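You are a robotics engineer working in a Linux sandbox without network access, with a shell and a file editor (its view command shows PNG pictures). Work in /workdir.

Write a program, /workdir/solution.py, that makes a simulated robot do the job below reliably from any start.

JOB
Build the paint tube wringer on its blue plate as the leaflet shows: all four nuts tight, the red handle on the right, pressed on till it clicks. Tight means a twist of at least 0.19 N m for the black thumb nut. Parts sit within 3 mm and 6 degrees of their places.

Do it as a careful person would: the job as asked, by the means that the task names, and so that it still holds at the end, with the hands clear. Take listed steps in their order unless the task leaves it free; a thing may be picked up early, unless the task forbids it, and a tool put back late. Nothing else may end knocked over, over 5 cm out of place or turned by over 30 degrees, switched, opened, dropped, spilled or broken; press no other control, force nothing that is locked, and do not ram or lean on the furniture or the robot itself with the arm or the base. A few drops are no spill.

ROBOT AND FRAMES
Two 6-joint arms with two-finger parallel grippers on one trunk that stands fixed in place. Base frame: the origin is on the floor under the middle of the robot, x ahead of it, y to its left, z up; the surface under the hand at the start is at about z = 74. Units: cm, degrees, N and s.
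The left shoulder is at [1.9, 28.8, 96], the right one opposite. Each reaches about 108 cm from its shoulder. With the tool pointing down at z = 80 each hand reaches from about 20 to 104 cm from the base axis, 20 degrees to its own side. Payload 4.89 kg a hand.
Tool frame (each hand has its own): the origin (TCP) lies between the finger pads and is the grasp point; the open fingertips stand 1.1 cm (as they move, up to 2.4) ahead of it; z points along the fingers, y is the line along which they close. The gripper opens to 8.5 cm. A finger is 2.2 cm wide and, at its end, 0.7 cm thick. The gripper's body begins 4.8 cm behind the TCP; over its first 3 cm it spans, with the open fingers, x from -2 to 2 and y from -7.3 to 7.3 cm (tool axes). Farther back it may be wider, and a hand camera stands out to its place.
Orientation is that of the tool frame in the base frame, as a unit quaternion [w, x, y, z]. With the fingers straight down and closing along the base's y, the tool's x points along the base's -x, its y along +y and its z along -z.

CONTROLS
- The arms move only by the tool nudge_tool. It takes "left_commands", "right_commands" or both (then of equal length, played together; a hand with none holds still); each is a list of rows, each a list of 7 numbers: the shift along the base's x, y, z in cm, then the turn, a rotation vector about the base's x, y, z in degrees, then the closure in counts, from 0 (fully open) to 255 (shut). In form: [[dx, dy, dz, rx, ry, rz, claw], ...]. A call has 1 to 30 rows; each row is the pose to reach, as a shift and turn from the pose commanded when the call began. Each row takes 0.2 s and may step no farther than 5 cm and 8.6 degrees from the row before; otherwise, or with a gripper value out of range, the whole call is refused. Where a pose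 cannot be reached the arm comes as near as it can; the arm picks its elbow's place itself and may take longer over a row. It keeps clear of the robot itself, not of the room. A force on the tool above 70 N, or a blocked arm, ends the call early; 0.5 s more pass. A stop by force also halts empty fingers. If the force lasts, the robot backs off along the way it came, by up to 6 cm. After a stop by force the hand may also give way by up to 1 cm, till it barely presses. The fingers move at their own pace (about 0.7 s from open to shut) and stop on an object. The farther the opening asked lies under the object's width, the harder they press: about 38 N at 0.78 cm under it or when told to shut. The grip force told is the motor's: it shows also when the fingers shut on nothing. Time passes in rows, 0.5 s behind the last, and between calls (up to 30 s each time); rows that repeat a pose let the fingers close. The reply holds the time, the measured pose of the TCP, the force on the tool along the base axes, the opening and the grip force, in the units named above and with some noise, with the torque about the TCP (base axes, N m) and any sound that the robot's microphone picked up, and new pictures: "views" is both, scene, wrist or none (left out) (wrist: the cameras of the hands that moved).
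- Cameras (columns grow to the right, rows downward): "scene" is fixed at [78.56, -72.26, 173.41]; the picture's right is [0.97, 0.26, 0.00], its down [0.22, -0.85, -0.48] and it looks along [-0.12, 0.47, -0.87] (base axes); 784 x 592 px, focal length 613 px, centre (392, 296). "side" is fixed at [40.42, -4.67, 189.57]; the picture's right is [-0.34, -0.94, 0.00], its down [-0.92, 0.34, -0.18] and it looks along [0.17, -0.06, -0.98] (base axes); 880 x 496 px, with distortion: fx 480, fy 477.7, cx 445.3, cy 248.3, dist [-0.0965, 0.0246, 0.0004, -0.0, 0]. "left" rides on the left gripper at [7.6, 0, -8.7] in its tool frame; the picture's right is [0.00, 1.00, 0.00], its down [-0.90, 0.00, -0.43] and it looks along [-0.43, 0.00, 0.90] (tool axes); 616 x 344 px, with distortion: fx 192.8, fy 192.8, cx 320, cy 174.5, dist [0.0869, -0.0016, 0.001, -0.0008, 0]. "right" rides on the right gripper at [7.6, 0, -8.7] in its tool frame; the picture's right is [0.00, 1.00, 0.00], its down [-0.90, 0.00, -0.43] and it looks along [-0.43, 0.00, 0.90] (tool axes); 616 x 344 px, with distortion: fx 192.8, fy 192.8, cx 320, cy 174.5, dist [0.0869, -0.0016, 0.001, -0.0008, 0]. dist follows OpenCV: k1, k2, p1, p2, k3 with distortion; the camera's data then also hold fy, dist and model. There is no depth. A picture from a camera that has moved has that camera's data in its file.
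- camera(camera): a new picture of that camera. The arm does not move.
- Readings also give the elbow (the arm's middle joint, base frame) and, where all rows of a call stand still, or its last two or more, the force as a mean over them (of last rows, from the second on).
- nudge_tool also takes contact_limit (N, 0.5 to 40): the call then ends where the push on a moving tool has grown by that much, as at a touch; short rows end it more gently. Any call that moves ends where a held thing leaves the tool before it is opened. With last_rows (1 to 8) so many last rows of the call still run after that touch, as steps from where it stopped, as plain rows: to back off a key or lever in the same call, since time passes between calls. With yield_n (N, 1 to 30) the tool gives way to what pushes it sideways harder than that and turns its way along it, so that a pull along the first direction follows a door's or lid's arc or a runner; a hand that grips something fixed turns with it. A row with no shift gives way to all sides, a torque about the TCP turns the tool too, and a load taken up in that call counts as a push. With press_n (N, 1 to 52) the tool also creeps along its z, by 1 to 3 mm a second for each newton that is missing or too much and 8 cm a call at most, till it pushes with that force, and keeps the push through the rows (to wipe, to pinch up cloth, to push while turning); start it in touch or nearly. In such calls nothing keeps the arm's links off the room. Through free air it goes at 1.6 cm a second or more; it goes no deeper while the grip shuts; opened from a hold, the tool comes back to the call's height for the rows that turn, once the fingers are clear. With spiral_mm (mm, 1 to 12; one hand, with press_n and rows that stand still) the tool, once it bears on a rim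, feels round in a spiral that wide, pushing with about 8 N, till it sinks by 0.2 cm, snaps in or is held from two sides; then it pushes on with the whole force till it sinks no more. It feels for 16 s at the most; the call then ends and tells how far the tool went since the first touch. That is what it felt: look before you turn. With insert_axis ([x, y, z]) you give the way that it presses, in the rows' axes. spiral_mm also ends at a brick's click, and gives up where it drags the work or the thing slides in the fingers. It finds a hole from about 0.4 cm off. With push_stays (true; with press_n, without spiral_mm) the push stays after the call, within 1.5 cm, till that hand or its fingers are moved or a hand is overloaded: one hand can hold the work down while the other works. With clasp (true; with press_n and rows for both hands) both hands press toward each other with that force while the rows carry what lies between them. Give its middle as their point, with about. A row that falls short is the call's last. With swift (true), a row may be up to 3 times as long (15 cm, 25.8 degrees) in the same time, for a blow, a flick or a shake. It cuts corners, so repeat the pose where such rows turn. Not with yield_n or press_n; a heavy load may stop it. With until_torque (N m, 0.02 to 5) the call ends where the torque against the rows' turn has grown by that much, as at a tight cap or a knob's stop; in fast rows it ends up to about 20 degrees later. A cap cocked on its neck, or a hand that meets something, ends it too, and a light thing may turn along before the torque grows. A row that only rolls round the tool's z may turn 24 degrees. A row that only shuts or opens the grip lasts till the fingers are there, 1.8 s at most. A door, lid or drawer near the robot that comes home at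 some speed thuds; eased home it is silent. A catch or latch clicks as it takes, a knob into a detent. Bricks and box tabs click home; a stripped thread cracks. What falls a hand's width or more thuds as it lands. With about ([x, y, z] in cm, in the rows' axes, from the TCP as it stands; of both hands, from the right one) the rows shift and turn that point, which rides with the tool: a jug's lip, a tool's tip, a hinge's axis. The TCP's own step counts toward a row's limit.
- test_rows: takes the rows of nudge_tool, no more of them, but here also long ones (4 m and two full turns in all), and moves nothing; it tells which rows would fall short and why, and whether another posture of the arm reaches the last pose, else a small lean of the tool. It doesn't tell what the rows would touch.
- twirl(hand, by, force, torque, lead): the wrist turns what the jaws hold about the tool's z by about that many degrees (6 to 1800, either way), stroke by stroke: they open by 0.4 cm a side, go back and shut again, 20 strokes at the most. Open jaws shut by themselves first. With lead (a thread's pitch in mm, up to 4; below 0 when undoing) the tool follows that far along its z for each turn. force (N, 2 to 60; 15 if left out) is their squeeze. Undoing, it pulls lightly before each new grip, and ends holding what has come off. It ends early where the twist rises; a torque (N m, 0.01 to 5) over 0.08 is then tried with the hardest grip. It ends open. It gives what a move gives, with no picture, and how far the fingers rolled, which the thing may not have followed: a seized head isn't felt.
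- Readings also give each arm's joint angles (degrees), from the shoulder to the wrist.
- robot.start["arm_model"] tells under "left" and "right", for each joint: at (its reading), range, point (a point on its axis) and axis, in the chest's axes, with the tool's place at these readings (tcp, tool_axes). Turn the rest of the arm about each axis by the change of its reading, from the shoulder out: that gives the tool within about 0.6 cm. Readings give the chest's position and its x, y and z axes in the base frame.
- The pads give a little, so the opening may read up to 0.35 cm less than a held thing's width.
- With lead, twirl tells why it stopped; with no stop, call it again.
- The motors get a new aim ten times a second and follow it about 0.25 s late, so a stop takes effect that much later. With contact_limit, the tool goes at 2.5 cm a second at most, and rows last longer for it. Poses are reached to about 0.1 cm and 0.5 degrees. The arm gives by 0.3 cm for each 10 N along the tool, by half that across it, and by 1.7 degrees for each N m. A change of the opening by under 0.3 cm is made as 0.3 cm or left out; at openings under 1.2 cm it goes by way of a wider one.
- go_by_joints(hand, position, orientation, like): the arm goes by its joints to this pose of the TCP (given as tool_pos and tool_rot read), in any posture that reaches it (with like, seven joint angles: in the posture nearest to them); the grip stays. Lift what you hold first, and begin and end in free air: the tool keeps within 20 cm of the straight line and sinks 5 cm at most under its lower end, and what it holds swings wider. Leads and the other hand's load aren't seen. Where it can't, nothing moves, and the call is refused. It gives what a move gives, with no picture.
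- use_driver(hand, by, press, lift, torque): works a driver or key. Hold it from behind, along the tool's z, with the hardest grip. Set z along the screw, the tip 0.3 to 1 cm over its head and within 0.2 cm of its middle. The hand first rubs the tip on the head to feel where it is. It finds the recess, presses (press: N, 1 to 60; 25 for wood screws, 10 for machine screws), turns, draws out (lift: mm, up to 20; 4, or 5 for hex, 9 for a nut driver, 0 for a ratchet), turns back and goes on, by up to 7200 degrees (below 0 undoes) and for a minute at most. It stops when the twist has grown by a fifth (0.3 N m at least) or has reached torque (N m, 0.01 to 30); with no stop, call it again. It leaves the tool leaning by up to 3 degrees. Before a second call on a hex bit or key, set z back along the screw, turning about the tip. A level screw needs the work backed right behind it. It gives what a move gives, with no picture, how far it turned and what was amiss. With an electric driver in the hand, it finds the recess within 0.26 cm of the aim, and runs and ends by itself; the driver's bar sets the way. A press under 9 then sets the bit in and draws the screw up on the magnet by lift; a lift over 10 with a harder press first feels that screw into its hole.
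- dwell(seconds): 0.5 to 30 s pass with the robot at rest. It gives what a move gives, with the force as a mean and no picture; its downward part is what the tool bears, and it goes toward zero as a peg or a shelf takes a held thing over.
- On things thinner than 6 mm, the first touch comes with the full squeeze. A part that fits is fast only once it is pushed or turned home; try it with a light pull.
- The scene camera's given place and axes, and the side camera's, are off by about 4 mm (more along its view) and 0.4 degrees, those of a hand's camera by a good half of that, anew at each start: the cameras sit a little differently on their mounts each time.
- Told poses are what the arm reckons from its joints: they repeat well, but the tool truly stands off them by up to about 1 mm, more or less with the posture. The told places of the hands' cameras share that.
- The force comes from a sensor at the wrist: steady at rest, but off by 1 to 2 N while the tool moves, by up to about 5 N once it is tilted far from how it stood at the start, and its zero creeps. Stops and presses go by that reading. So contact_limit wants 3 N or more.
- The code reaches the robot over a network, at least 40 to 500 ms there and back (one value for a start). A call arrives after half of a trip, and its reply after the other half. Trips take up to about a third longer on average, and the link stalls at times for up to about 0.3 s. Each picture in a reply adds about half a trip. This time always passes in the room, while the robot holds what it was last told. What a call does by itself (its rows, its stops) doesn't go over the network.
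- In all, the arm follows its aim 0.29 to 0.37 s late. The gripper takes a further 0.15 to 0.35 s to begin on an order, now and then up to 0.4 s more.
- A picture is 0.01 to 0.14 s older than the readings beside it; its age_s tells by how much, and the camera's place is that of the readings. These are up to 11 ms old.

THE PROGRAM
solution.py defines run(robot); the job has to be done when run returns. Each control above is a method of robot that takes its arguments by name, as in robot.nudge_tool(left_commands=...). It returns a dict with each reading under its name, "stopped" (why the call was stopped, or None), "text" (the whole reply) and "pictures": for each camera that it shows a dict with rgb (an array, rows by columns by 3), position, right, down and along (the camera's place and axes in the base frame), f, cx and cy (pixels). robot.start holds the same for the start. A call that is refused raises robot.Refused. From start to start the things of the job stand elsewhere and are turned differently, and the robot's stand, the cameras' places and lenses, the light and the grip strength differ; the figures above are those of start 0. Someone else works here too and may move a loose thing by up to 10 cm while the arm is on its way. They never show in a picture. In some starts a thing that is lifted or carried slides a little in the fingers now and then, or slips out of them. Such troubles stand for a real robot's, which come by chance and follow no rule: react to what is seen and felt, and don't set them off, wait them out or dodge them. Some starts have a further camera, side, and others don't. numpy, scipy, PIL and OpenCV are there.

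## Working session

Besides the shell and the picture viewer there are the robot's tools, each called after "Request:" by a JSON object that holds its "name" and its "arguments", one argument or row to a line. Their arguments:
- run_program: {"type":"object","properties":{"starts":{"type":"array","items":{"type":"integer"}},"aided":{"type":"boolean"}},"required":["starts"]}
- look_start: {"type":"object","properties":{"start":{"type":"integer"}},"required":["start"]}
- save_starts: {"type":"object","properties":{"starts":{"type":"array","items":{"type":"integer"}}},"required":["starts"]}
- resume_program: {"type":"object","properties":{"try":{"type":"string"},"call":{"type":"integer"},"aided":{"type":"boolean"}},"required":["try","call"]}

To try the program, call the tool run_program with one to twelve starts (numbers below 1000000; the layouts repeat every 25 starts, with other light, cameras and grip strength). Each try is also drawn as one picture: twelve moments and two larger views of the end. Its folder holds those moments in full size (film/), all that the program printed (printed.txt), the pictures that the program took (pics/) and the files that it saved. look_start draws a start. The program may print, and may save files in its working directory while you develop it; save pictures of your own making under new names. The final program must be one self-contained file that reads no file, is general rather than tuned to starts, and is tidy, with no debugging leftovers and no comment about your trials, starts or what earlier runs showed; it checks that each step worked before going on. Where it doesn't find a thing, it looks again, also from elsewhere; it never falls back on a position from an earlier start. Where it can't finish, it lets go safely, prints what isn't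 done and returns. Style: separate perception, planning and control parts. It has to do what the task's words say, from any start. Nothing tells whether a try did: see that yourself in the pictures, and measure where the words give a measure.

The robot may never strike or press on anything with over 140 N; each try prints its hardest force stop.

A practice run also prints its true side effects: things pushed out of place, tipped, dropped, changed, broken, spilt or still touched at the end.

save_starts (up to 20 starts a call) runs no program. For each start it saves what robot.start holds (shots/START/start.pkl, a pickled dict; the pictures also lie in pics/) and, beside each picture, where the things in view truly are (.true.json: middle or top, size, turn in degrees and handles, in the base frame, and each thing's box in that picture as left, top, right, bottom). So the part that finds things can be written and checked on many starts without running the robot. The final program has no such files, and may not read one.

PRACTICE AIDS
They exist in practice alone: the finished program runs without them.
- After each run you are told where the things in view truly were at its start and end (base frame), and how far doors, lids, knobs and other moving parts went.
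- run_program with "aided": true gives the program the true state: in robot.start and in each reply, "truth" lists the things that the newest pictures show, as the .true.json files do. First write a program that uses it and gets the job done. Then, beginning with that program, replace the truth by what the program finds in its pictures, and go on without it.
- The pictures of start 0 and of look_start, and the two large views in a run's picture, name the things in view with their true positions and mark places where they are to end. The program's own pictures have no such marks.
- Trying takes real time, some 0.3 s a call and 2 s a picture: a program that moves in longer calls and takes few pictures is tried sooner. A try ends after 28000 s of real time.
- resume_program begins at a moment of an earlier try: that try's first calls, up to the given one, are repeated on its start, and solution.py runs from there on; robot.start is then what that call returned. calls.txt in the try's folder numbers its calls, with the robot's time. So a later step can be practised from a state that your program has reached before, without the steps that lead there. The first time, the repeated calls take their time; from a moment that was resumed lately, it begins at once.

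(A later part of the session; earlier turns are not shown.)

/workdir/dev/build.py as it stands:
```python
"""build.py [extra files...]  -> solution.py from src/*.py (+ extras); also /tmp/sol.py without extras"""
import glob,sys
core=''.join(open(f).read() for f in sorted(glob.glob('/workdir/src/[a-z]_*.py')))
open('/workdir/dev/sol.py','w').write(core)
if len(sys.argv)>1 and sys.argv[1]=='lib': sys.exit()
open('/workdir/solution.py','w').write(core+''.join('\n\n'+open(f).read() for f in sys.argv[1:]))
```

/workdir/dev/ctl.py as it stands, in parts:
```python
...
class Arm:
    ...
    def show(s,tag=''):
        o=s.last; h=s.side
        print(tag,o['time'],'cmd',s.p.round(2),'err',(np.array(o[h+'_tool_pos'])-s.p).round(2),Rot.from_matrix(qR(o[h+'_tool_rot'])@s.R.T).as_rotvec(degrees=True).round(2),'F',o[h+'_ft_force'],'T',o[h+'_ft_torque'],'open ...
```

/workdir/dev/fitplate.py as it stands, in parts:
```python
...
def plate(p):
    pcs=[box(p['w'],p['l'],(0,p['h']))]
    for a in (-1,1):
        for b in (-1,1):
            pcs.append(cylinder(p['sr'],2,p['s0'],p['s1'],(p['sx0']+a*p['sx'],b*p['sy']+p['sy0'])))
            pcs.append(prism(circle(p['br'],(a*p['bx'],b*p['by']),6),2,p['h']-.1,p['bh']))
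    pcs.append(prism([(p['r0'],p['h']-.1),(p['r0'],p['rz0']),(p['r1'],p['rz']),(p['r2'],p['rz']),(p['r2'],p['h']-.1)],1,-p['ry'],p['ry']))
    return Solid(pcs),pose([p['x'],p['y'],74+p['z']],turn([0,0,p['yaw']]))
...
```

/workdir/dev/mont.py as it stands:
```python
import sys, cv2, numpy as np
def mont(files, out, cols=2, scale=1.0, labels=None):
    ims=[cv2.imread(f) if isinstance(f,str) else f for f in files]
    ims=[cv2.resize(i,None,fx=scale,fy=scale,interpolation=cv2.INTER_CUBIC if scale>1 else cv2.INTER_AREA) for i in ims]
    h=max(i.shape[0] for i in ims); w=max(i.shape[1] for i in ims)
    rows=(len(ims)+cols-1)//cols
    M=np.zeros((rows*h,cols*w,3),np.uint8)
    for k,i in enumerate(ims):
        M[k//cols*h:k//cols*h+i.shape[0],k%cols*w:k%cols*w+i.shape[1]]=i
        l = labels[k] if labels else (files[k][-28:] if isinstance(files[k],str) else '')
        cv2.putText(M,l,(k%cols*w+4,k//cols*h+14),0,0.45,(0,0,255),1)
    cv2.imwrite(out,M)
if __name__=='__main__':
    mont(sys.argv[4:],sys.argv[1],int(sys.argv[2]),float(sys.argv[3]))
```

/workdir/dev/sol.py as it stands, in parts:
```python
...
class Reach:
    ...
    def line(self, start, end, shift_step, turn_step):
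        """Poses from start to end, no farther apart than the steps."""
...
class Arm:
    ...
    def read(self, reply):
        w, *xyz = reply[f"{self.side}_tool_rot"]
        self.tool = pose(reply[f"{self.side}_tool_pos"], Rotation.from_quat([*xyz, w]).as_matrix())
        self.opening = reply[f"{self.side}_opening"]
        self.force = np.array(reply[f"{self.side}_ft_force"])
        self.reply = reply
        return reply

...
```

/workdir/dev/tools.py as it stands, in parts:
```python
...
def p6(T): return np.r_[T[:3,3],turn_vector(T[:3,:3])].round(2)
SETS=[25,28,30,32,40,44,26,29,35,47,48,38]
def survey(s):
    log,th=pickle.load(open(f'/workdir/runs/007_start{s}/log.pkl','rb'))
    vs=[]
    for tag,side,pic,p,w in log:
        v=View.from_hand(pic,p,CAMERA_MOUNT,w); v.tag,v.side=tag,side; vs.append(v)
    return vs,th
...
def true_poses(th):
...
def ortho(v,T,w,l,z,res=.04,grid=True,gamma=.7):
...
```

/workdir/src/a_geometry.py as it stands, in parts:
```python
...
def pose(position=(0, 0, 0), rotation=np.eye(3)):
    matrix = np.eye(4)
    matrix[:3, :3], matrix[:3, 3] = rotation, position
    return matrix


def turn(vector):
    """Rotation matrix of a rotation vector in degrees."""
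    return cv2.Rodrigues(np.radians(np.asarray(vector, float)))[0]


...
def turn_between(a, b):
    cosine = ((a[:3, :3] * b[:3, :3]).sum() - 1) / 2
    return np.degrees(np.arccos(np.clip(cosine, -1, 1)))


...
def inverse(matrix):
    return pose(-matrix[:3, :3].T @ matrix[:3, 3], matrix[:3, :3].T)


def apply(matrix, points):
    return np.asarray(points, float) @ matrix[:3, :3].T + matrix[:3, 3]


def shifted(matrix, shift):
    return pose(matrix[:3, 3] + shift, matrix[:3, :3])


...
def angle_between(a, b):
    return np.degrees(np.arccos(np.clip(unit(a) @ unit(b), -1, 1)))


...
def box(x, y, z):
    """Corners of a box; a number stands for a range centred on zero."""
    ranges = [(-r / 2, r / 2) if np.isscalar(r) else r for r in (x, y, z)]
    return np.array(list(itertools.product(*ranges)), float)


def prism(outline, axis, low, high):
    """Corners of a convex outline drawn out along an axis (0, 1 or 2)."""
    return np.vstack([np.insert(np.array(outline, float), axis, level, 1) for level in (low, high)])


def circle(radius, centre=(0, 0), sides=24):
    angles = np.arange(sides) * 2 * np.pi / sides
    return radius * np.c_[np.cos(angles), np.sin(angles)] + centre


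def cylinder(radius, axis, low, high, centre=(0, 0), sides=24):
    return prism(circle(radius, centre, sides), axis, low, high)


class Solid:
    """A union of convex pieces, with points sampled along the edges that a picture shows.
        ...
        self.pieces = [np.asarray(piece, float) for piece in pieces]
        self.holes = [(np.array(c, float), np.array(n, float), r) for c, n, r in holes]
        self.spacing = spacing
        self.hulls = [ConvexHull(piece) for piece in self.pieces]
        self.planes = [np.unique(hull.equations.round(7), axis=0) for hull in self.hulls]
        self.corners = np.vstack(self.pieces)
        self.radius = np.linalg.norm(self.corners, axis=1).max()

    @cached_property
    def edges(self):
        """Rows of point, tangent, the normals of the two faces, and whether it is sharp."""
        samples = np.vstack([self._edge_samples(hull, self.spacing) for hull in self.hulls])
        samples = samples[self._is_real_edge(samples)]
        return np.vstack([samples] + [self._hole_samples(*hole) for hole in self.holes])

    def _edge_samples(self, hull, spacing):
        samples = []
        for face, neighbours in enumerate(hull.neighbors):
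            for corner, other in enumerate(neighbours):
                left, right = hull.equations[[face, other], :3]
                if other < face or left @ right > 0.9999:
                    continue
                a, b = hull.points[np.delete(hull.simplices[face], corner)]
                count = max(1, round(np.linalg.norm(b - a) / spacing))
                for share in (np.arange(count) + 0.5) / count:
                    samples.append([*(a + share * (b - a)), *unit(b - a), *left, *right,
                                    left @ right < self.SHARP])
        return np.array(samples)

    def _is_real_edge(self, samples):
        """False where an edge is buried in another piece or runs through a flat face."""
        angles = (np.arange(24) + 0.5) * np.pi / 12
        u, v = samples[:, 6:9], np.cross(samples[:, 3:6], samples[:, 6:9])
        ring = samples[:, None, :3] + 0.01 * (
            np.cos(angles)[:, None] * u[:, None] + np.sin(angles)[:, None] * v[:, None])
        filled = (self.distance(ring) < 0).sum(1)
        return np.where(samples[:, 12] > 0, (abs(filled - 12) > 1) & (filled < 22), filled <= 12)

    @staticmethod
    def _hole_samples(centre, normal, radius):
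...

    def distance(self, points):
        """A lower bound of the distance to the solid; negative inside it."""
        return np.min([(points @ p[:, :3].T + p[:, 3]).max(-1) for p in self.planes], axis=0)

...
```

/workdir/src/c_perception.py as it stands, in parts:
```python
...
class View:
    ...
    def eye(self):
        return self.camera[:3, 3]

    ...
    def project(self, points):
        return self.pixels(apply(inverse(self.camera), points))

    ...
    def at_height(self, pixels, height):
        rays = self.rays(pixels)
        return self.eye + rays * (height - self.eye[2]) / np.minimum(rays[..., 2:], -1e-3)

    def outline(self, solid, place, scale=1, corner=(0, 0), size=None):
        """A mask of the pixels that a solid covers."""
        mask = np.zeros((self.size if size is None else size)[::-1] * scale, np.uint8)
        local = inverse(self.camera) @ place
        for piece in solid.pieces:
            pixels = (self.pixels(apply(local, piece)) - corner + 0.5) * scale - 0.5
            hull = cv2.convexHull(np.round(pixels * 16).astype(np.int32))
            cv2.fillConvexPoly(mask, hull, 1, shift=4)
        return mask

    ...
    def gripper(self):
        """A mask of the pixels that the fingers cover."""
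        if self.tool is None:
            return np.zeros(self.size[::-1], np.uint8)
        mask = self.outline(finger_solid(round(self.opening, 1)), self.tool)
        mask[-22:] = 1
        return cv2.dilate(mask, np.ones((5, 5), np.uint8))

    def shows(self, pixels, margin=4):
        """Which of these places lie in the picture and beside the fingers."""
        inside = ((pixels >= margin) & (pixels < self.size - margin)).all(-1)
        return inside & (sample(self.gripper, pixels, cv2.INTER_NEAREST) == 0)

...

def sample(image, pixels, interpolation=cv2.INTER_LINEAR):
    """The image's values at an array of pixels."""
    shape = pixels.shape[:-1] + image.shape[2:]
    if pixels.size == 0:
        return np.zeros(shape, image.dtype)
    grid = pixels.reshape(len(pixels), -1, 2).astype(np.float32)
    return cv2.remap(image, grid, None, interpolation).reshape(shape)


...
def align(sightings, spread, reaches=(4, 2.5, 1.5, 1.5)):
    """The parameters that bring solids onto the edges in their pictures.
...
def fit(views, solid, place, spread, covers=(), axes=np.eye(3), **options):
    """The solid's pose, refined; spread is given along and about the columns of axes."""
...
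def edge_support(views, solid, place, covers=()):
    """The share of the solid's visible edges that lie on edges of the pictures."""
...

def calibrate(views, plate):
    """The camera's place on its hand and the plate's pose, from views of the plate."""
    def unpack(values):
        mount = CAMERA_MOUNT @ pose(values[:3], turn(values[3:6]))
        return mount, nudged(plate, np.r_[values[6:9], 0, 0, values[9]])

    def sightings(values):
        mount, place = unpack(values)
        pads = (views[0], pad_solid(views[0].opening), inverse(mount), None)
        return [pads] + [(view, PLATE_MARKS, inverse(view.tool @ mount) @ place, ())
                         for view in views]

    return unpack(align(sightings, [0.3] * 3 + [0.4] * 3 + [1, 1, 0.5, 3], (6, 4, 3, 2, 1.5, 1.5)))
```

View /workdir/v/a.png

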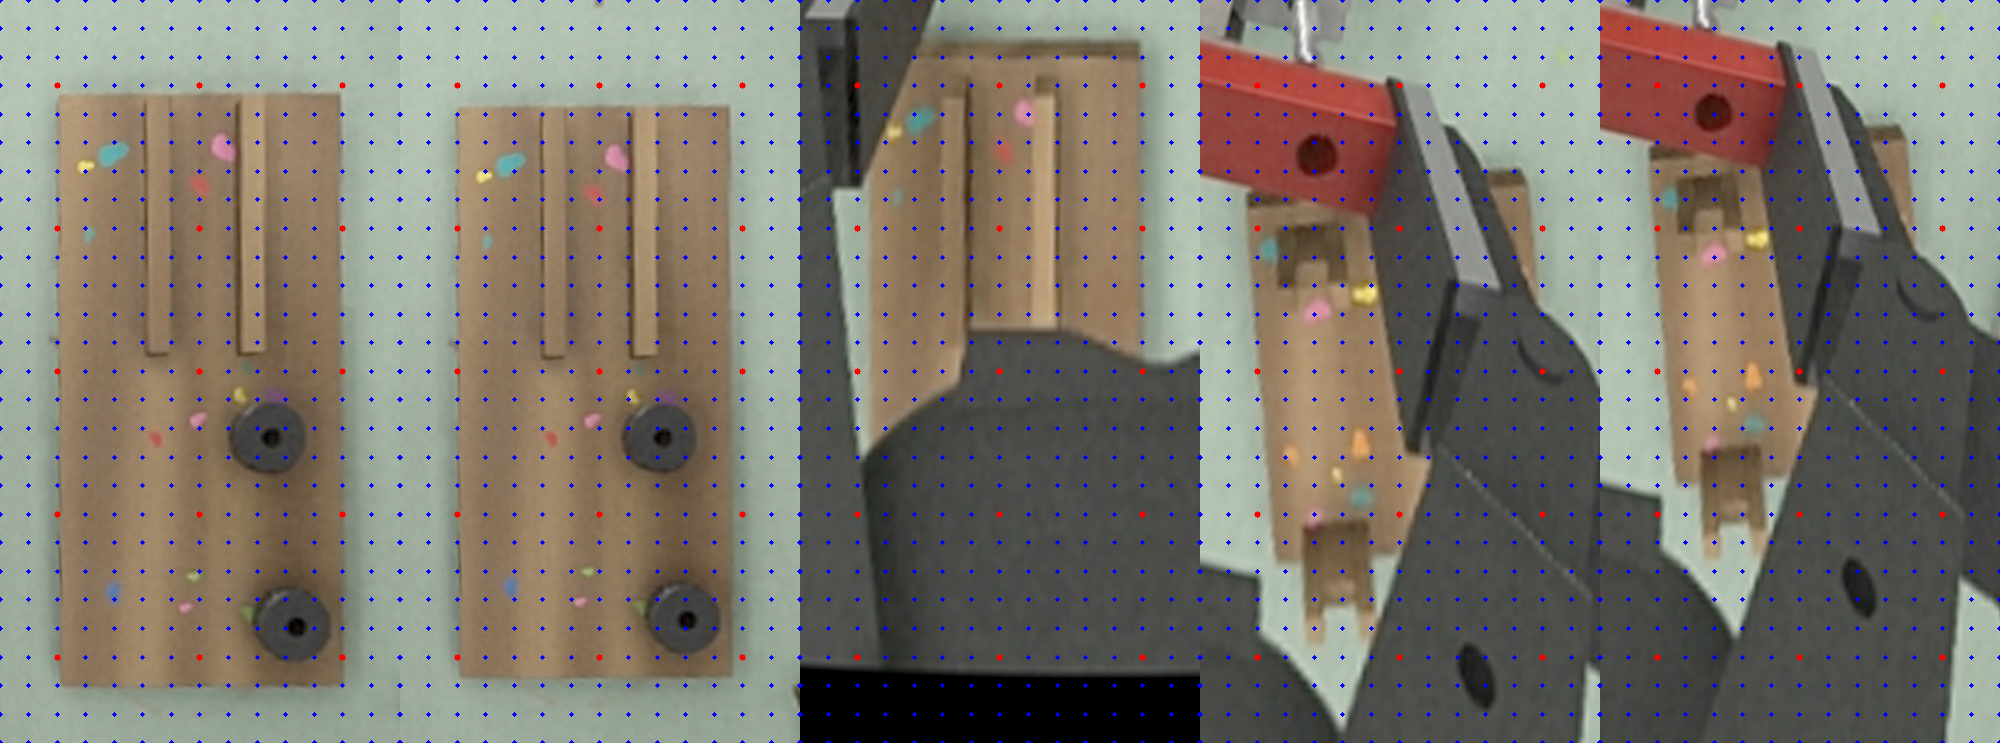

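View /workdir/v/b.png

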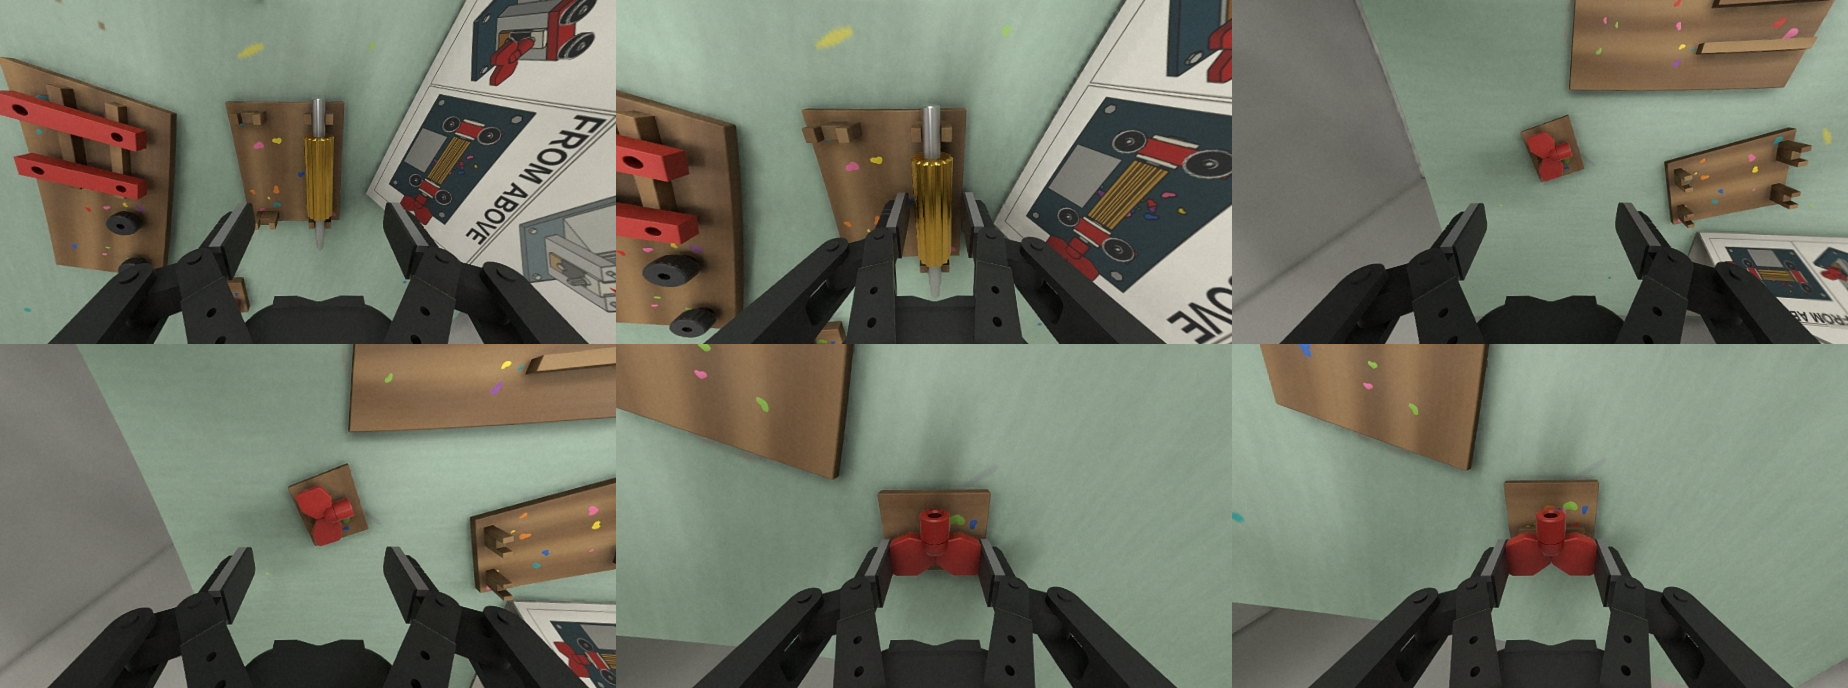

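```bash
cd /workdir && cat > src/b_parts.py <<'EOF'


# ======================================================================================
# The parts, the leaflet's steps and the gripper
#
# A part's frame has its origin in the part's middle and lies as in the finished wringer:
# x away from the robot, y along the rollers to the left, z up.
# ======================================================================================

TABLE = 74.0
SIDES = (-1, 1)
HALF_TURNS = [turn(180 * axis) for axis in (X, Y, Z)]

PLATE_TOP, STUD_TOP = 0.8, 9.5
ROLLER_X, STUD_SPREAD, CHEEK_Y = 1.0, 2.6, 5.3
STUDS = [(ROLLER_X + a * STUD_SPREAD, b * CHEEK_Y) for a in (1, -1) for b in (1, -1)]


def plate_solid(stud_foot):
    ramp = [(-5.56, 0.7), (-5.56, 0.85), (-1.59, 3.6), (-1.03, 3.6), (-1.03, 0.7)]
    bolts = [cylinder(0.533, 2, 0.7, 1.1, (4.9 * a, 7.9 * b), 6) for a in SIDES for b in SIDES]
    studs = [cylinder(0.3, 2, stud_foot, STUD_TOP, centre) for centre in STUDS]
    return Solid([box(11.97, 17.96, (0, PLATE_TOP)), prism(ramp, 1, -3.4, 3.4)] + bolts + studs,
                 spacing=0.2)


def board_solid():
    rails = [box((1.2 * side, 2.0 * side), (0.9, 9.6), (0.7, 1.6)) for side in SIDES]
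    return Solid([box(10.0, 20.8, (0, 0.8))] + rails, spacing=0.4)


def cradle_solid():
    forks = [box((1.8 * a, 3.8 * a), (4.9 * b, 5.7 * b), (0.7, 3.0)) for a in SIDES for b in SIDES]
    return Solid([box(9.6, 12.6, (0, 0.8))] + forks, spacing=0.4)


def stand_solid():
    return Solid([box(7.0, 6.0, (0, 0.8))], spacing=0.3)


def cheek_solid():
    posts = [box((1.02 * side, 3.8 * side), 1.6, 6.3) for side in SIDES]
    holes = [((STUD_SPREAD * a, 0, 3.15 * b), b * Z, 0.33) for a in SIDES for b in SIDES]
    return Solid(posts + [box(2.2, 1.6, (-3.15, -2.35))], holes)


def block_solid(height, groove_below, groove_above):
    core = (0.45 * groove_below - height / 2, height / 2 - 0.45 * groove_above)
    pieces = [box(1.1, 2.4, core)]
    for side in SIDES:
        pieces.append(box((0.5 * side, 0.97 * side), 2.4, height))
        pieces += [box((0.9 * side, 1.4 * side), (0.85 * end, 1.2 * end), height) for end in SIDES]
    return Solid(pieces, spacing=0.1)


def bar_solid():
    holes = [((STUD_SPREAD * a, 0, 0.5 * b), b * Z, 0.34) for a in SIDES for b in SIDES]
    return Solid([box(7.6, 1.6, 1.0)], holes)


def roller_solid(splined):
    pieces = [cylinder(1.15, 1, -3.9, 3.9), cylinder(0.5, 1, -6.7, 6.7)]
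    return Solid(pieces + [cylinder(0.42, 1, -8.4, -6.6)] * splined)


def nut_solid():
    head, boss = cylinder(1.2, 2, -0.23, 0.65, sides=48), cylinder(0.65, 2, -0.65, -0.2)
    return Solid([head, boss], [(0.65 * side * Z, side * Z, 0.28) for side in SIDES])


def handle_solid():
    """The mouth of its bore lies at y = 2.2."""
    hub = np.vstack([cylinder(0.9, 1, 0.5, 2.2), cylinder(0.4, 1, -0.4, 0.5)])
    wing = np.array([(0, -0.1), (1.48, 0.9), (2.88, 0.22), (2.87, -2.12), (1.28, -2.18),
                     (0, -1.18)])
    wings = [prism(wing * (side, 1), 2, -0.33, 0.33) for side in SIDES]
    return Solid([hub] + wings, [((0, 2.2, 0), Y, 0.42)], spacing=0.1)


@dataclass(eq=False)
class Site:
    """Where a part can be pinched: a point, the line of closing and the width there.

    On a round section the line may turn about `axis`.
    """

    point: tuple
    across: np.ndarray
    width: float
    axis: np.ndarray = None


@dataclass(eq=False)
class Kind:
    """A kind of thing. It goes into its seat by its first site, the fingertips `depth` below."""

    name: str
    colour: str
    solid: Solid
    symmetries: list = ()
    sites: list = ()
    depth: float = 0.0
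    count: int = 1
    stored_at: float = 0.0  # how high above the table it is kept

    @property
    def round_about(self):
        return self.sites[0].axis if self.sites else None

    def height(self, rotation):
        """How high its origin lies when it rests on a level surface, turned so."""
        return -(self.solid.corners @ rotation[2, :3]).min()

    @cached_property
    def rests(self):
        """The ways it can lie on a table, the upright one first."""
        rests = [np.eye(3)]
        for rest in (HALF_TURNS[1], turn(90 * X), turn(90 * Y), turn(-90 * X), turn(-90 * Y)):
            if self.height(rest) < min(3.3, 2.2 * self.height(rests[0])) and all(
                    self.tilt(rest, known[2]) > 1 for known in rests):
                rests.append(rest)
        return rests

    def alike(self, place):
        """The poses that look the same as this one."""
        return [place] + [place @ pose(rotation=symmetry) for symmetry in self.symmetries]

    def tilt(self, rotation, up=Z):
        """By how much a thing turned so leans from having its direction `up` upward."""
        ups = [twin[2, :3] for twin in self.alike(pose(rotation=rotation[:3, :3]))]
        if self.round_about is None:
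            return min(angle_between(now, up) for now in ups)
        wanted = angle_between(up, self.round_about)
        return min(abs(angle_between(now, self.round_about) - wanted) for now in ups)


def block_sites(height):
    return [Site((0, 0, 0), Y, 2.4), Site((0, 0, 0), X, 2.8), Site((0, 0, 0), Z, height)]


PLATE = Kind("plate", "blue", plate_solid(stud_foot=0.7))
PLATE_MARKS = plate_solid(stud_foot=7.6)  # below their threads the studs mirror the plate
BOARD = Kind("board", "wood", board_solid())
CRADLE = Kind("cradle", "wood", cradle_solid(), HALF_TURNS[2:])
STAND = Kind("stand", "wood", stand_solid(), HALF_TURNS[2:])
FIXTURES = [BOARD, CRADLE, STAND]

ROLLER_SITES = [Site((0, 0, 0), X, 2.3, Y)]
CHEEK = Kind("cheek", "grey", cheek_solid(), HALF_TURNS[2:],
             [Site((0, 0, 1.6), X, 7.6), Site((2.4, 0, 1.6), Y, 1.6), Site((-2.4, 0, 1.6), Y, 1.6)],
             depth=0.95, count=2)
BRONZE = Kind("bronze block", "yellow", block_solid(1.5, False, True), HALF_TURNS[2:],
              block_sites(1.5), depth=0.5, count=2)
SPACER = Kind("black spacer", "black", block_solid(2.5, True, True), HALF_TURNS,
              block_sites(2.5), depth=-0.1, count=2)
WHITE = Kind("white block", "grey", block_solid(1.4, True, False), HALF_TURNS[2:],
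             block_sites(1.4), depth=0.0, count=2)
SILVER = Kind("silver roller", "grey", roller_solid(False), HALF_TURNS[2:], ROLLER_SITES,
              depth=0.5, stored_at=1.55)
GOLD = Kind("gold roller", "yellow", roller_solid(True), [], ROLLER_SITES,
            depth=0.7, stored_at=1.55)
BAR = Kind("red bar", "red", bar_solid(), HALF_TURNS,
           [Site((0, 0, 0), X, 7.6), Site((0, 0, 0), Y, 1.6), Site((0, 0, 0), Z, 1.0)],
           depth=0.3, count=2, stored_at=1.6)
NUT = Kind("thumb nut", "black", nut_solid(), [], [Site((0, 0, 0.2), Y, 2.42, Z)],
           depth=0.45, count=4, stored_at=0.3)
HANDLE = Kind("red handle", "red", handle_solid(), HALF_TURNS[1:2],
              [Site((0, -0.9, 0), X, 5.78), Site((0, 2.1, 0), X, 1.8, Y)],
              depth=0.6, stored_at=0.85)
PARTS = [CHEEK, BRONZE, SILVER, SPACER, GOLD, WHITE, BAR, NUT, HANDLE]


@dataclass(eq=False)
class Thing:
    kind: Kind
    place: np.ndarray
    score: float = 1.0

    @property
    def position(self):
        return self.place[:3, 3]

    @property
    def shape(self):
        return self.kind.solid, self.place

    def apart(self, point):
        return np.linalg.norm(self.position - point)


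def leaflet_steps():
    """Each part and its seat in the plate's frame, in the leaflet's order."""
    def pair(kind, height):
        return [(kind, (ROLLER_X, side * CHEEK_Y, height)) for side in (1, -1)]

    return [*pair(CHEEK, 3.95), *pair(BRONZE, 2.35), (SILVER, (ROLLER_X, 0, 3.1)),
            *pair(SPACER, 4.35), (GOLD, (ROLLER_X, 0, 5.6)), *pair(WHITE, 6.3), *pair(BAR, 7.6),
            *[(NUT, (x, y, 8.75)) for x, y in STUDS], (HANDLE, (ROLLER_X, -9.0, 5.6))]


DOWN = np.diag([-1.0, 1.0, -1.0])
WIDEST = 8.5
CAMERA_MOUNT = pose((7.58, 0, -8.74), turn((0, -25.5, 0)) @ turn((0, 0, 90)))
WRIST = Solid([cylinder(4.3, 2, -29, -7.8, sides=8), box((3, 10), 7, (-12.5, -7.8))], spacing=1.2)


def tip_ahead(opening):
    """How far the fingertips stand ahead of the TCP."""
    return np.sqrt(5.7 ** 2 - (opening / 2 - 0.55) ** 2) - 3.29


@lru_cache
def finger_solid(opening):
    """The fingers with their links, and the palm, in the tool's frame."""
    tip = np.array([opening / 2, tip_ahead(opening)])
    knuckle, outer = circle(0.62, tip + (0.55, -5.15), 8), circle(0.62, tip + (2.55, -5.25), 8)
    outlines = [(1.1, tip + [(0, 0), (0.7, 0), (0.75, -3.75), (0, -3.75)]),
                (0.7, tip + [(0.6, -0.2), (1.12, -0.65), (1.2, -5), (0.6, -5)]),
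                (1.95, np.vstack([knuckle, circle(0.7, (1.1, -8.0), 8)])),
                (1.35, np.vstack([knuckle, outer, circle(0.8, (6.9, -8.4), 8)]))]
    pieces = [prism(outline * (side, 1), 0, -half, half)
              for half, outline in outlines for side in SIDES]
    return Solid(pieces + [box(4.0, 5.0, (-9, -5.1))], spacing=0.5)


def pad_solid(opening):
    tip = tip_ahead(opening)
    return Solid([box(2.2, (side * opening / 2, side * (opening / 2 + 0.6)), (tip - 3.75, tip))
                  for side in SIDES])
EOF
python - <<'EOF'
s=open('/workdir/src/c_perception.py').read()
old=s[s.index("    def outline("):s.index("    @cached_property\n    def smooth")]
new='''    def outline(self, pieces, margin=None):
        """A mask of the pixels that convex pieces cover, and the window that it stands for.

        The window is the whole picture or, with a margin, the pieces' surroundings.
        """
        pixels = self.project(np.vstack(pieces))
        low, high = np.zeros(2, int), self.size
        if margin is not None:
            low = np.clip(pixels.min(0).astype(int) - margin, 0, self.size - 1)
            high = np.clip(pixels.max(0).astype(int) + margin + 2, low + 1, self.size)
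        mask = np.zeros((high - low)[::-1], np.uint8)
        pixels = np.round((pixels - low) * 16).astype(np.int32)
        for piece in np.split(pixels, np.cumsum([len(piece) for piece in pieces[:-1]], dtype=int)):
            cv2.fillConvexPoly(mask, cv2.convexHull(piece), 1, shift=4)
        return mask, np.s_[low[1]:high[1], low[0]:high[0]]

    def scale(self, point):
        """Pixels per cm at a point."""
        return self.focal[0] / max((point - self.eye) @ self.camera[:3, 2], 1.0)

'''
s=s.replace(old,new)
s=s.replace('''        mask = self.outline(finger_solid(round(self.opening, 1)), self.tool)
''','''        mask, _ = self.outline(finger_solid(round(self.opening, 1)).placed(self.tool))
''')
s=s.replace('''    def shows(self''','''    @cached_property
    def colours(self):
        """For each colour, how well each pixel has it (0 to 1), judged against the green table."""
        log = np.log(self.smooth + 6)
        red, blue, light = log[..., 0] - log[..., 1], log[..., 2] - log[..., 1], log.mean(-1)
        free = self.gripper == 0
        table = free & (light > 4.2) & (abs(red + 0.12) < 0.17) & (abs(blue + 0.12) < 0.17)
        if table.sum() > 100:
            table &= red + blue < np.percentile((red + blue)[table], 5) + 0.06
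            red, blue, light = (layer - np.median(layer[table]) for layer in (red, blue, light))
        plain = rise(red, 0.27, 0.2) * rise(red, -0.12, -0.05) * rise(abs(blue - 0.04), 0.22, 0.15)
        neutral = plain * rise(red + blue, 0.06, 0.12)
        maps = {
            "table": rise(np.hypot(red, blue), 0.07, 0.04) * rise(light, -0.9, -0.7),
            "grey": neutral * rise(light, -0.62, -0.45),
            "black": np.maximum(neutral * rise(light, -0.4, -0.55), plain * rise(light, -0.7, -0.9)),
            "yellow": rise(blue, -0.33, -0.48) * rise(red, 0.1, 0.18),
            "red": rise(red, 0.55, 0.75) * rise(blue, -0.45, -0.3),
            "wood": rise(red, 0.14, 0.22) * rise(blue, -0.06, -0.13),
            "blue": rise(blue - red, 0.12, 0.25),
        }
        return {name: (layer * free).astype(np.float32) for name, layer in maps.items()}

    def shows(self''')
s=s.replace('''def sample(image''','''def rise(values, start, end):
    return np.clip((values - start) / (end - start), 0, 1)


def sample(image''')
s+='''

# ---- Finding things by colour and outline ----

def patches(kind, place):
    """The colours by which a thing is known, each with the convex pieces that show it."""
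    pieces = kind.solid.placed(place)
    if kind is CHEEK:  # its sides mirror the table
        return [("grey", [np.c_[p[:, :2], np.full(len(p), p[:, 2].max())] for p in pieces])]
    if kind is GOLD:
        ends = [cylinder(0.42, 1, *span, sides=8) for span in ((-8.4, -4.1), (4.1, 6.7))]
        return [("yellow", pieces[:1]), ("grey", [apply(place, end) for end in ends])]
    if kind is PLATE or kind in FIXTURES:
        return [(kind.colour, pieces[:1])]
    return [(kind.colour, pieces)]


def colour_match(view, kind, place, slide=0):
    """How well the view has the thing's colour within its outline and not around it (up to 1).

    The outline may slide by some cm; the thing's pose for the best match is given too.
    None stands for a thing that the view doesn't show.
    """
    scale = view.scale(place[:3, 3])
    ring, slide = int(np.clip(0.5 * scale, 2, 6)), int(slide * scale)
    total = area = shown = 0
    for colour, pieces in patches(kind, place):
        inside, window = view.outline(pieces, ring + slide)
        if min(inside.shape) < 3:
            return None, place
        kernel = 2 * inside.astype(np.float32) - cv2.dilate(inside, np.ones((2 * ring + 1,) * 2))
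        layer = cv2.copyMakeBorder(view.colours[colour][window], *[slide] * 4, cv2.BORDER_CONSTANT)
        total = total + cv2.matchTemplate(layer, kernel, cv2.TM_CCORR)
        area += inside.sum()
        shown += (inside > view.gripper[window]).sum()
    framed = abs(view.project(apply(place, kind.solid.corners)) / view.size - 0.5).max(1) < 0.5
    if shown < 0.8 * area or area < 12 or framed.mean() < 0.85:
        return None, place
    if slide:
        row, column = np.unravel_index(total.argmax(), total.shape)
        middle = np.vstack(patches(kind, place)[0][1]).mean(0)
        moved = view.at_height(view.project(middle) + (column - slide, row - slide), middle[2])
        place = shifted(place, moved - middle)
    return total.max() / shown, place


def blobs(view, kind, place):
    """Where the kind's colour shows in blobs that could be a thing lying as at place."""
    pieces = patches(kind, place)[0][1]
    middle = np.vstack(pieces).mean(0)
    size = cv2.contourArea(cv2.convexHull(np.vstack(pieces)[:, :2].astype(np.float32)))
    mask = (view.colours[kind.colour] > 0.5).astype(np.uint8)
    _, _, stats, centres = cv2.connectedComponentsWithStats(mask)
    keep = np.flatnonzero(stats[1:, cv2.CC_STAT_AREA] >= 10) + 1
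    points = view.at_height(centres[keep], middle[2])
    for point, area in zip(points, stats[keep, cv2.CC_STAT_AREA]):
        if in_work_area(point) and 0.15 < area / view.scale(point) ** 2 / size < 6:
            yield point


def in_work_area(point):
    return 35 < point[0] < 120 and -85 < point[1] < 55


def guesses(view, kind, rests, levels, wanted):
    """Rough poses of things of a kind in one view, at places that `wanted` accepts."""
    half_turn = any(np.allclose(symmetry, HALF_TURNS[2]) for symmetry in kind.symmetries)
    step = np.clip(40 / kind.solid.radius, 6, 15)
    found = []
    for rest, level in itertools.product(rests, levels):
        lying = pose((0, 0, level + kind.height(rest)), rest)
        yaws = np.arange(0, 180 if half_turn and abs(rest[2, 2]) > 0.9 else 360, step)
        if kind is NUT and abs(rest[2, 2]) > 0.9:
            yaws = [0]
        for point in filter(wanted, blobs(view, kind, lying)):
            slide = 3.0 if kind is CHEEK else 0.4 + 0.25 * kind.solid.radius
            tries = [colour_match(view, kind, pose((*point[:2], 0), turn(yaw * Z)) @ lying, slide)
                     for yaw in yaws]
            scores = np.array([score or 0 for score, _ in tries])
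            peaks = (scores >= np.roll(scores, 1)) & (scores >= np.roll(scores, -1))
            for index in sorted(np.flatnonzero(peaks), key=lambda i: -scores[i])[:4]:
                if scores[index] > max(0.3, scores.max() - 0.12):
                    found.append(Thing(kind, tries[index][1], scores[index]))
    return found


def rate(views, thing, covers=()):
    """How well the views bear the thing out, by colour and by edges (up to 1)."""
    matches = [colour_match(view, thing.kind, thing.place)[0] for view in views]
    shown = [view for view, match in zip(views, matches) if match is not None]
    if not shown:
        return 0.0
    colour = np.mean([max(match, 0) for match in matches if match is not None])
    return np.sqrt(colour * edge_support(shown, edge_solid(thing.kind), thing.place, covers))


def edge_solid(kind):
    return PLATE_MARKS if kind is PLATE else kind.solid


def best_views(views, thing, count=3):
    shown = [view for view in views if colour_match(view, thing.kind, thing.place)[0] is not None]
    return sorted(shown, key=lambda view: thing.apart(view.eye))[:count]


def at_best_height(views, thing, eye, span):
    """The thing, moved along the line of sight from the eye to where all views agree."""
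    def agreement(place):
        return sum(colour_match(view, thing.kind, place)[0] or 0 for view in views)

    sight = (thing.position - eye) / (thing.position - eye)[2]
    rises = sorted(np.arange(-span, span + 0.01, 0.3), key=abs)
    return Thing(thing.kind, max((shifted(thing.place, k * sight) for k in rises), key=agreement))


def alike(a, b, distance, angle):
    """Whether two things lie so nearly the same way."""
    if a.kind is not b.kind or a.apart(b.position) > distance:
        return False
    axis = a.kind.round_about
    return any(angle > (turn_between(twin, b.place) if axis is None else
                        angle_between(twin[:3, :3] @ axis, b.place[:3, :3] @ axis))
               for twin in a.kind.alike(a.place))


def overlap(a, b):
    """Whether two things would fill the same space."""
    if a.apart(b.position) > a.kind.solid.radius + b.kind.solid.radius:
        return False
    for one, other in ((a, b), (b, a)):
        points = np.vstack([one.kind.solid.edges[::5, :3] * share for share in (0.3, 0.8)])
        if other.kind.solid.distance(apply(inverse(other.place) @ one.place, points)).min() < -0.1:
            return True
    return False


def spot(views, kinds, table, wanted=in_work_area):
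    """The upright things of these kinds that the views show, the surest first."""
    rough = [(guess, view) for kind in kinds for view in views
             for guess in guesses(view, kind, kind.rests[:1], [table + kind.stored_at], wanted)]
    tried, found = [], []
    for guess, view in sorted(rough, key=lambda pair: pair[0].apart(pair[1].eye)):
        if any(alike(guess, other, 0.7, 20) for other in tried + found):
            continue
        tried.append(guess)
        kind, near = guess.kind, best_views(views, guess) or [view]
        loose = 0.4 if kind is NUT else 0.05
        if kind is NUT:
            guess = at_best_height(near, guess, view.eye, 0.6)
        thing = Thing(kind, fit(near, edge_solid(kind), guess.place, [0.5, 0.5, loose, 0, 0, 8],
                                reaches=(3, 2, 1.5)))
        thing.score = rate(near, thing)
        found.append(thing)
    surest = []
    for thing in sorted(found, key=lambda thing: -thing.score):
        if thing.score > 0.25 and not any(overlap(thing, other) for other in surest):
            surest.append(thing)
    return surest
'''
open('/workdir/src/c_perception.py','w').write(s)
s=open('/workdir/src/a_geometry.py').read()
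s=s.replace('''    def distance(self''','''    def placed(self, place):
        return [apply(place, piece) for piece in self.pieces]

    def distance(self''')
open('/workdir/src/a_geometry.py','w').write(s)
s=open('/workdir/src/c_perception.py').read()
s=s.replace('''def calibrate(views, plate):
    """The camera's place on its hand and the plate's pose, from views of the plate."""''','''def calibrate(views, plate, doubt):
    """The camera's place on its hand and the plate's pose, from views of the plate and the pads.

    doubt tells how far off the plate may be along x, y and z and in its turn.
    """''')
s=s.replace('''        pads = (views[0], pad_solid(views[0].opening), inverse(mount), None)
        return [pads] + [(view, PLATE_MARKS, inverse(view.tool @ mount) @ place, ())
                         for view in views]

    return unpack(align(sightings, [0.3] * 3 + [0.4] * 3 + [1, 1, 0.5, 3], (6, 4, 3, 2, 1.5, 1.5)))''','''        return [(views[0], pads, inverse(mount), None)] + [
            (view, PLATE_MARKS, inverse(view.tool @ mount) @ place, ()) for view in views]

    pads = pad_solid(views[0].opening)
    return unpack(align(sightings, [0.3] * 3 + [0.4] * 3 + list(doubt), (6, 4, 3, 2, 1.5, 1.5)))''')
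open('/workdir/src/c_perception.py','w').write(s)
EOF
python dev/build.py lib; cat > dev/t_survey.py <<'EOF'
import sys; sys.path.insert(0,'/workdir/dev')
from tools import *
def cal(vs):
    R=[v for v in vs if v.side=='right' and v.tag!='lean']; L=[v for v in vs if v.side=='left']
    P=spot(R[:6],[PLATE],74); print('plates',[(p6(p.place)[[0,1,5]].tolist(),round(p.score,2)) for p in P])
    P=P[0]; m,P.place=calibrate(best_views(R,P,9),shifted(P.place,(0,0,74-P.position[2])),(1,1,.01,3))
    ml,_=calibrate(best_views(L,P,9) or L,P.place,(.03,.03,.03,.05))
    print(p6(P.place),p6(inverse(CAMERA_MOUNT)@m),p6(inverse(CAMERA_MOUNT)@ml))
    out=[]
    for v in vs:
        v.camera=v.tool@(m if v.side=='right' else ml); v.__dict__.pop('gripper',None); v.__dict__.pop('colours',None)
    return P
if __name__=='__main__':
  for s in [int(a) for a in sys.argv[1:]] or SETS:
    vs,th=survey(s); t=time.time(); print('==',s); P=cal(vs); V=[v for v in vs if v.tag=='survey']; t1=time.time()
    F=spot(V,FIXTURES,74); t2=time.time(); print([(f.kind.name,p6(f.place)[[0,1,5]].round(1).tolist(),round(f.score,2)) for f in F])
    S=spot(V,PARTS,74); print('time %.1f %.1f %.1f'%(t1-t,t2-t1,time.time()-t2))
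    TP=true_poses(th); line={}
    for x in S:
        m=[(k,T) for k,T,_ in TP if k is x.kind and np.linalg.norm(T[:3,3]-x.position)<1.5]
        if m: tag='%.2f'%x.score+('' if alike(x,Thing(*m[0]),.45,8) else '(err %.1f %s)'%(x.apart(m[0][1][:3,3]),'' if alike(x,Thing(*m[0]),3,8) else 'ang'))
        else: tag='[%.2f @%.0f,%.0f]'%(x.score,*x.position[:2])
        line.setdefault(x.kind.name,[]).append(tag)
    print('; '.join(k+' '+' '.join(v) for k,v in line.items()))
    for k,T,_ in TP:
        if not any(x.kind is k and x.apart(T[:3,3])<1.5 for x in S): print('MISSED',k.name,T[:3,3])
    pickle.dump([(x.kind.name,x.place,x.score) for x in [P]+F+S],open(f'/tmp/spot{s}.pkl','wb'))
EOF
python -c "
import sys; sys.path.insert(0,'dev')
from tools import *
for k in PARTS: print(k.name,[r[2].round(0).tolist() for r in k.rests])"; python dev/t_survey.py 25 28 48
```

```text
cheek [[0.0, 0.0, 1.0], [-0.0, 0.0, -1.0], [0.0, 1.0, 0.0]]
bronze block [[0.0, 0.0, 1.0], [-0.0, 0.0, -1.0], [0.0, 1.0, 0.0], [-1.0, 0.0, 0.0]]
silver roller [[0.0, 0.0, 1.0]]
black spacer [[0.0, 0.0, 1.0], [0.0, 1.0, 0.0], [-1.0, 0.0, 0.0]]
gold roller [[0.0, 0.0, 1.0]]
white block [[0.0, 0.0, 1.0], [-0.0, 0.0, -1.0], [0.0, 1.0, 0.0], [-1.0, 0.0, 0.0]]
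red bar [[0.0, 0.0, 1.0], [0.0, 1.0, 0.0]]
thumb nut [[0.0, 0.0, 1.0], [-0.0, 0.0, -1.0], [0.0, 1.0, 0.0]]
red handle [[0.0, 0.0, 1.0]]
== 25
plates [([72.26, -14.22, -0.06], np.float64(0.64))]
[ 72.46 -13.91  73.99  -0.     0.     0.06] [ 0.28  0.05  0.49  0.06  0.06 -0.17] [-0.1   0.04  0.1   0.12  0.04 -0.02]
[('board', [68.0, -39.8, 2.1], np.float64(0.75)), ('stand', [90.5, -50.6, 30.1], np.float64(0.66)), ('stand', [85.4, -30.7, 71.3], np.float64(0.58)), ('stand', [65.4, 53.5, 99.6], np.float64(0.35)), ('stand', [78.7, -31.4, 111.0], np.float64(0.3))]
time 1.5 4.7 17.6
red bar 0.89 0.86; red handle [0.82 @91,-51]; thumb nut 0.82 0.80 0.80 [0.66 @81,45] 0.50 [0.44 @93,-20] [0.35 @104,0] [0.33 @101,-20] [0.32 @77,-6] [0.32 @88,44] [0.27 @99,-19] [0.26 @111,-32] [0.25 @104,-2]; white block 0.77 0.74 [0.49 @81,-30] [0.48 @70,45] [0.44 @81,41] [0.43 @93,-34] [0.37 @81,-33] [0.31 @85,-39] [0.30 @112,47] [0.27 @96,-27] [0.27 @100,-73] [0.25 @88,-11]; silver roller 0.73 [0.45 @91,-27] [0.42 @100,7] [0.38 @92,4] [0.35 @67,-10] [0.28 @90,-12]; bronze block 0.72 0.70 [0.53 @86,-35] [0.47 @64,51] [0.44 @86,-33] [0.42 @64,40]; black spacer 0.72 0.70 [0.42 @86,46] [0.39 @100,-28] [0.30 @96,-23] [0.29 @96,-20]; cheek 0.66 0.60; gold roller 0.64
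== 28
plates [([82.13, -19.05, -0.21], np.float64(0.65))]
[ 82.49 -19.03  74.    -0.     0.    -0.02] [-0.06  0.23  0.28 -0.01  0.14 -0.04] [ 0.23  0.18 -0.11  0.18 -0.09 -0.1 ]
[('board', [77.4, -44.7, -1.2], np.float64(0.76)), ('stand', [98.8, -58.1, 3.2], np.float64(0.63)), ('cradle', [78.4, 53.6, 90.0], np.float64(0.61)), ('stand', [94.7, -43.4, 98.2], np.float64(0.53)), ('stand', [88.8, 53.4, 179.2], np.float64(0.49)), ('stand', [87.7, -45.1, 68.6], np.float64(0.29))]
time 1.7 5.6 18.0
red bar 0.87 0.84 [0.26 @85,35]; red handle [0.80 @99,-58]; thumb nut 0.78 0.74 0.73 [0.66 @91,41] 0.53 [0.39 @91,35] [0.38 @103,-24] [0.31 @87,-11] [0.30 @118,-6] [0.28 @77,-24] [0.28 @104,-32]; black spacer 0.76 0.74 [0.42 @96,41] [0.33 @90,39] [0.25 @85,-12]; silver roller 0.74 [0.53 @100,-31] [0.42 @81,-20] [0.39 @77,-19]; white block 0.73 0.72 [0.47 @78,-17] [0.45 @80,41] [0.45 @90,-46] [0.43 @90,-43] [0.35 @84,55] [0.28 @97,-49] [0.28 @95,-37] [0.27 @107,1] [0.27 @85,-15]; gold roller 0.69; bronze block 0.68 0.64 [0.52 @96,-42] [0.51 @96,-45] [0.48 @74,35] [0.44 @74,46] [0.35 @80,55]; cheek 0.68 0.50 [0.26 @76,35]
== 48
plates [([82.31, -18.73, -0.46], np.float64(0.62))]
[ 82.48 -19.    74.     0.     0.    -0.02] [-0.2   0.17 -0.24 -0.1  -0.13 -0.24] [-0.13  0.19  0.24 -0.01 -0.04  0.15]
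[('board', [78.8, -49.8, 1.3], np.float64(0.72)), ('cradle', [78.4, 53.6, 90.0], np.float64(0.64)), ('stand', [90.0, 53.0, 89.5], np.float64(0.6)), ('stand', [89.9, -60.9, 5.3], np.float64(0.6)), ('stand', [96.5, -41.8, 65.0], np.float64(0.52)), ('stand', [87.9, -44.0, 69.3], np.float64(0.32))]
time 1.1 5.4 18.6
red bar 0.86 0.86; black spacer 0.79 0.67 [0.45 @96,40] [0.35 @90,39] [0.26 @118,-19]; thumb nut 0.77 0.77 0.74 0.71 [0.63 @91,41] [0.44 @91,35] [0.39 @105,-36] [0.36 @105,-26] [0.36 @106,-30] [0.28 @86,-11] [0.28 @78,-26] [0.26 @117,-6]; cheek 0.76 0.70; white block 0.76 0.73 [0.50 @80,40] [0.48 @92,-42] [0.47 @78,-17] [0.34 @106,-39] [0.30 @96,-49] [0.27 @98,-38]; red handle [0.76 @90,-61]; silver roller 0.71 [0.54 @101,-30] [0.50 @101,-15] [0.42 @81,-19] [0.40 @77,-19]; bronze block 0.68 0.67 [0.50 @74,35] [0.46 @97,-44] [0.46 @74,46] [0.46 @97,-46] [0.38 @80,55]; gold roller 0.62
```

```bash
cd /workdir
ls src dev; wc -l src/*.py; cat > /tmp/t7.py <<'EOF'
import sys; sys.path.insert(0,'/workdir/dev')
from tools import *
from t_survey import cal
ims=[]
for s in (25,28):
    vs,th=survey(s); cal(vs); TP=true_poses(th)
    c=np.mean([T[:3,3] for k,T,_ in TP if k in (SILVER,GOLD)],0); T=pose((*c[:2],74),[T for k,T,_ in TP if k is GOLD][0][:3,:3])
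    for i in (7,8): ims.append(ortho(vs[i],T,16,20,.8,.045))
    v=vs[7]; C=v.colours; ims.append((np.dstack([C['grey'],C['wood'],C['yellow']])*255).astype(np.uint8)[:,130:490])
mont(ims,'/workdir/v/a.png',3)
EOF
python /tmp/t7.py
```

```text
dev:
build.py
cam.py
ctl.py
exp1.py
exp2.py
fit2.py
fit3.py
fit4.py
fit5.py
fitplate.py
mont.py
sol.py
t_survey.py
tools.py
vis0.py

src:
a_geometry.py
b_parts.py
c_perception.py
d_planning.py
e_control.py
  179 src/a_geometry.py
  229 src/b_parts.py
  394 src/c_perception.py
   64 src/d_planning.py
   81 src/e_control.py
  947 total
plates [([72.26, -14.22, -0.06], np.float64(0.64))]
[ 72.46 -13.91  73.99  -0.     0.     0.06] [ 0.28  0.05  0.49  0.06  0.06 -0.17] [-0.1   0.04  0.1   0.12  0.04 -0.02]
plates [([82.13, -19.05, -0.21], np.float64(0.65))]
[ 82.49 -19.03  74.    -0.     0.    -0.02] [-0.06  0.23  0.28 -0.01  0.14 -0.04] [ 0.23  0.18 -0.11  0.18 -0.09 -0.1 ]
```

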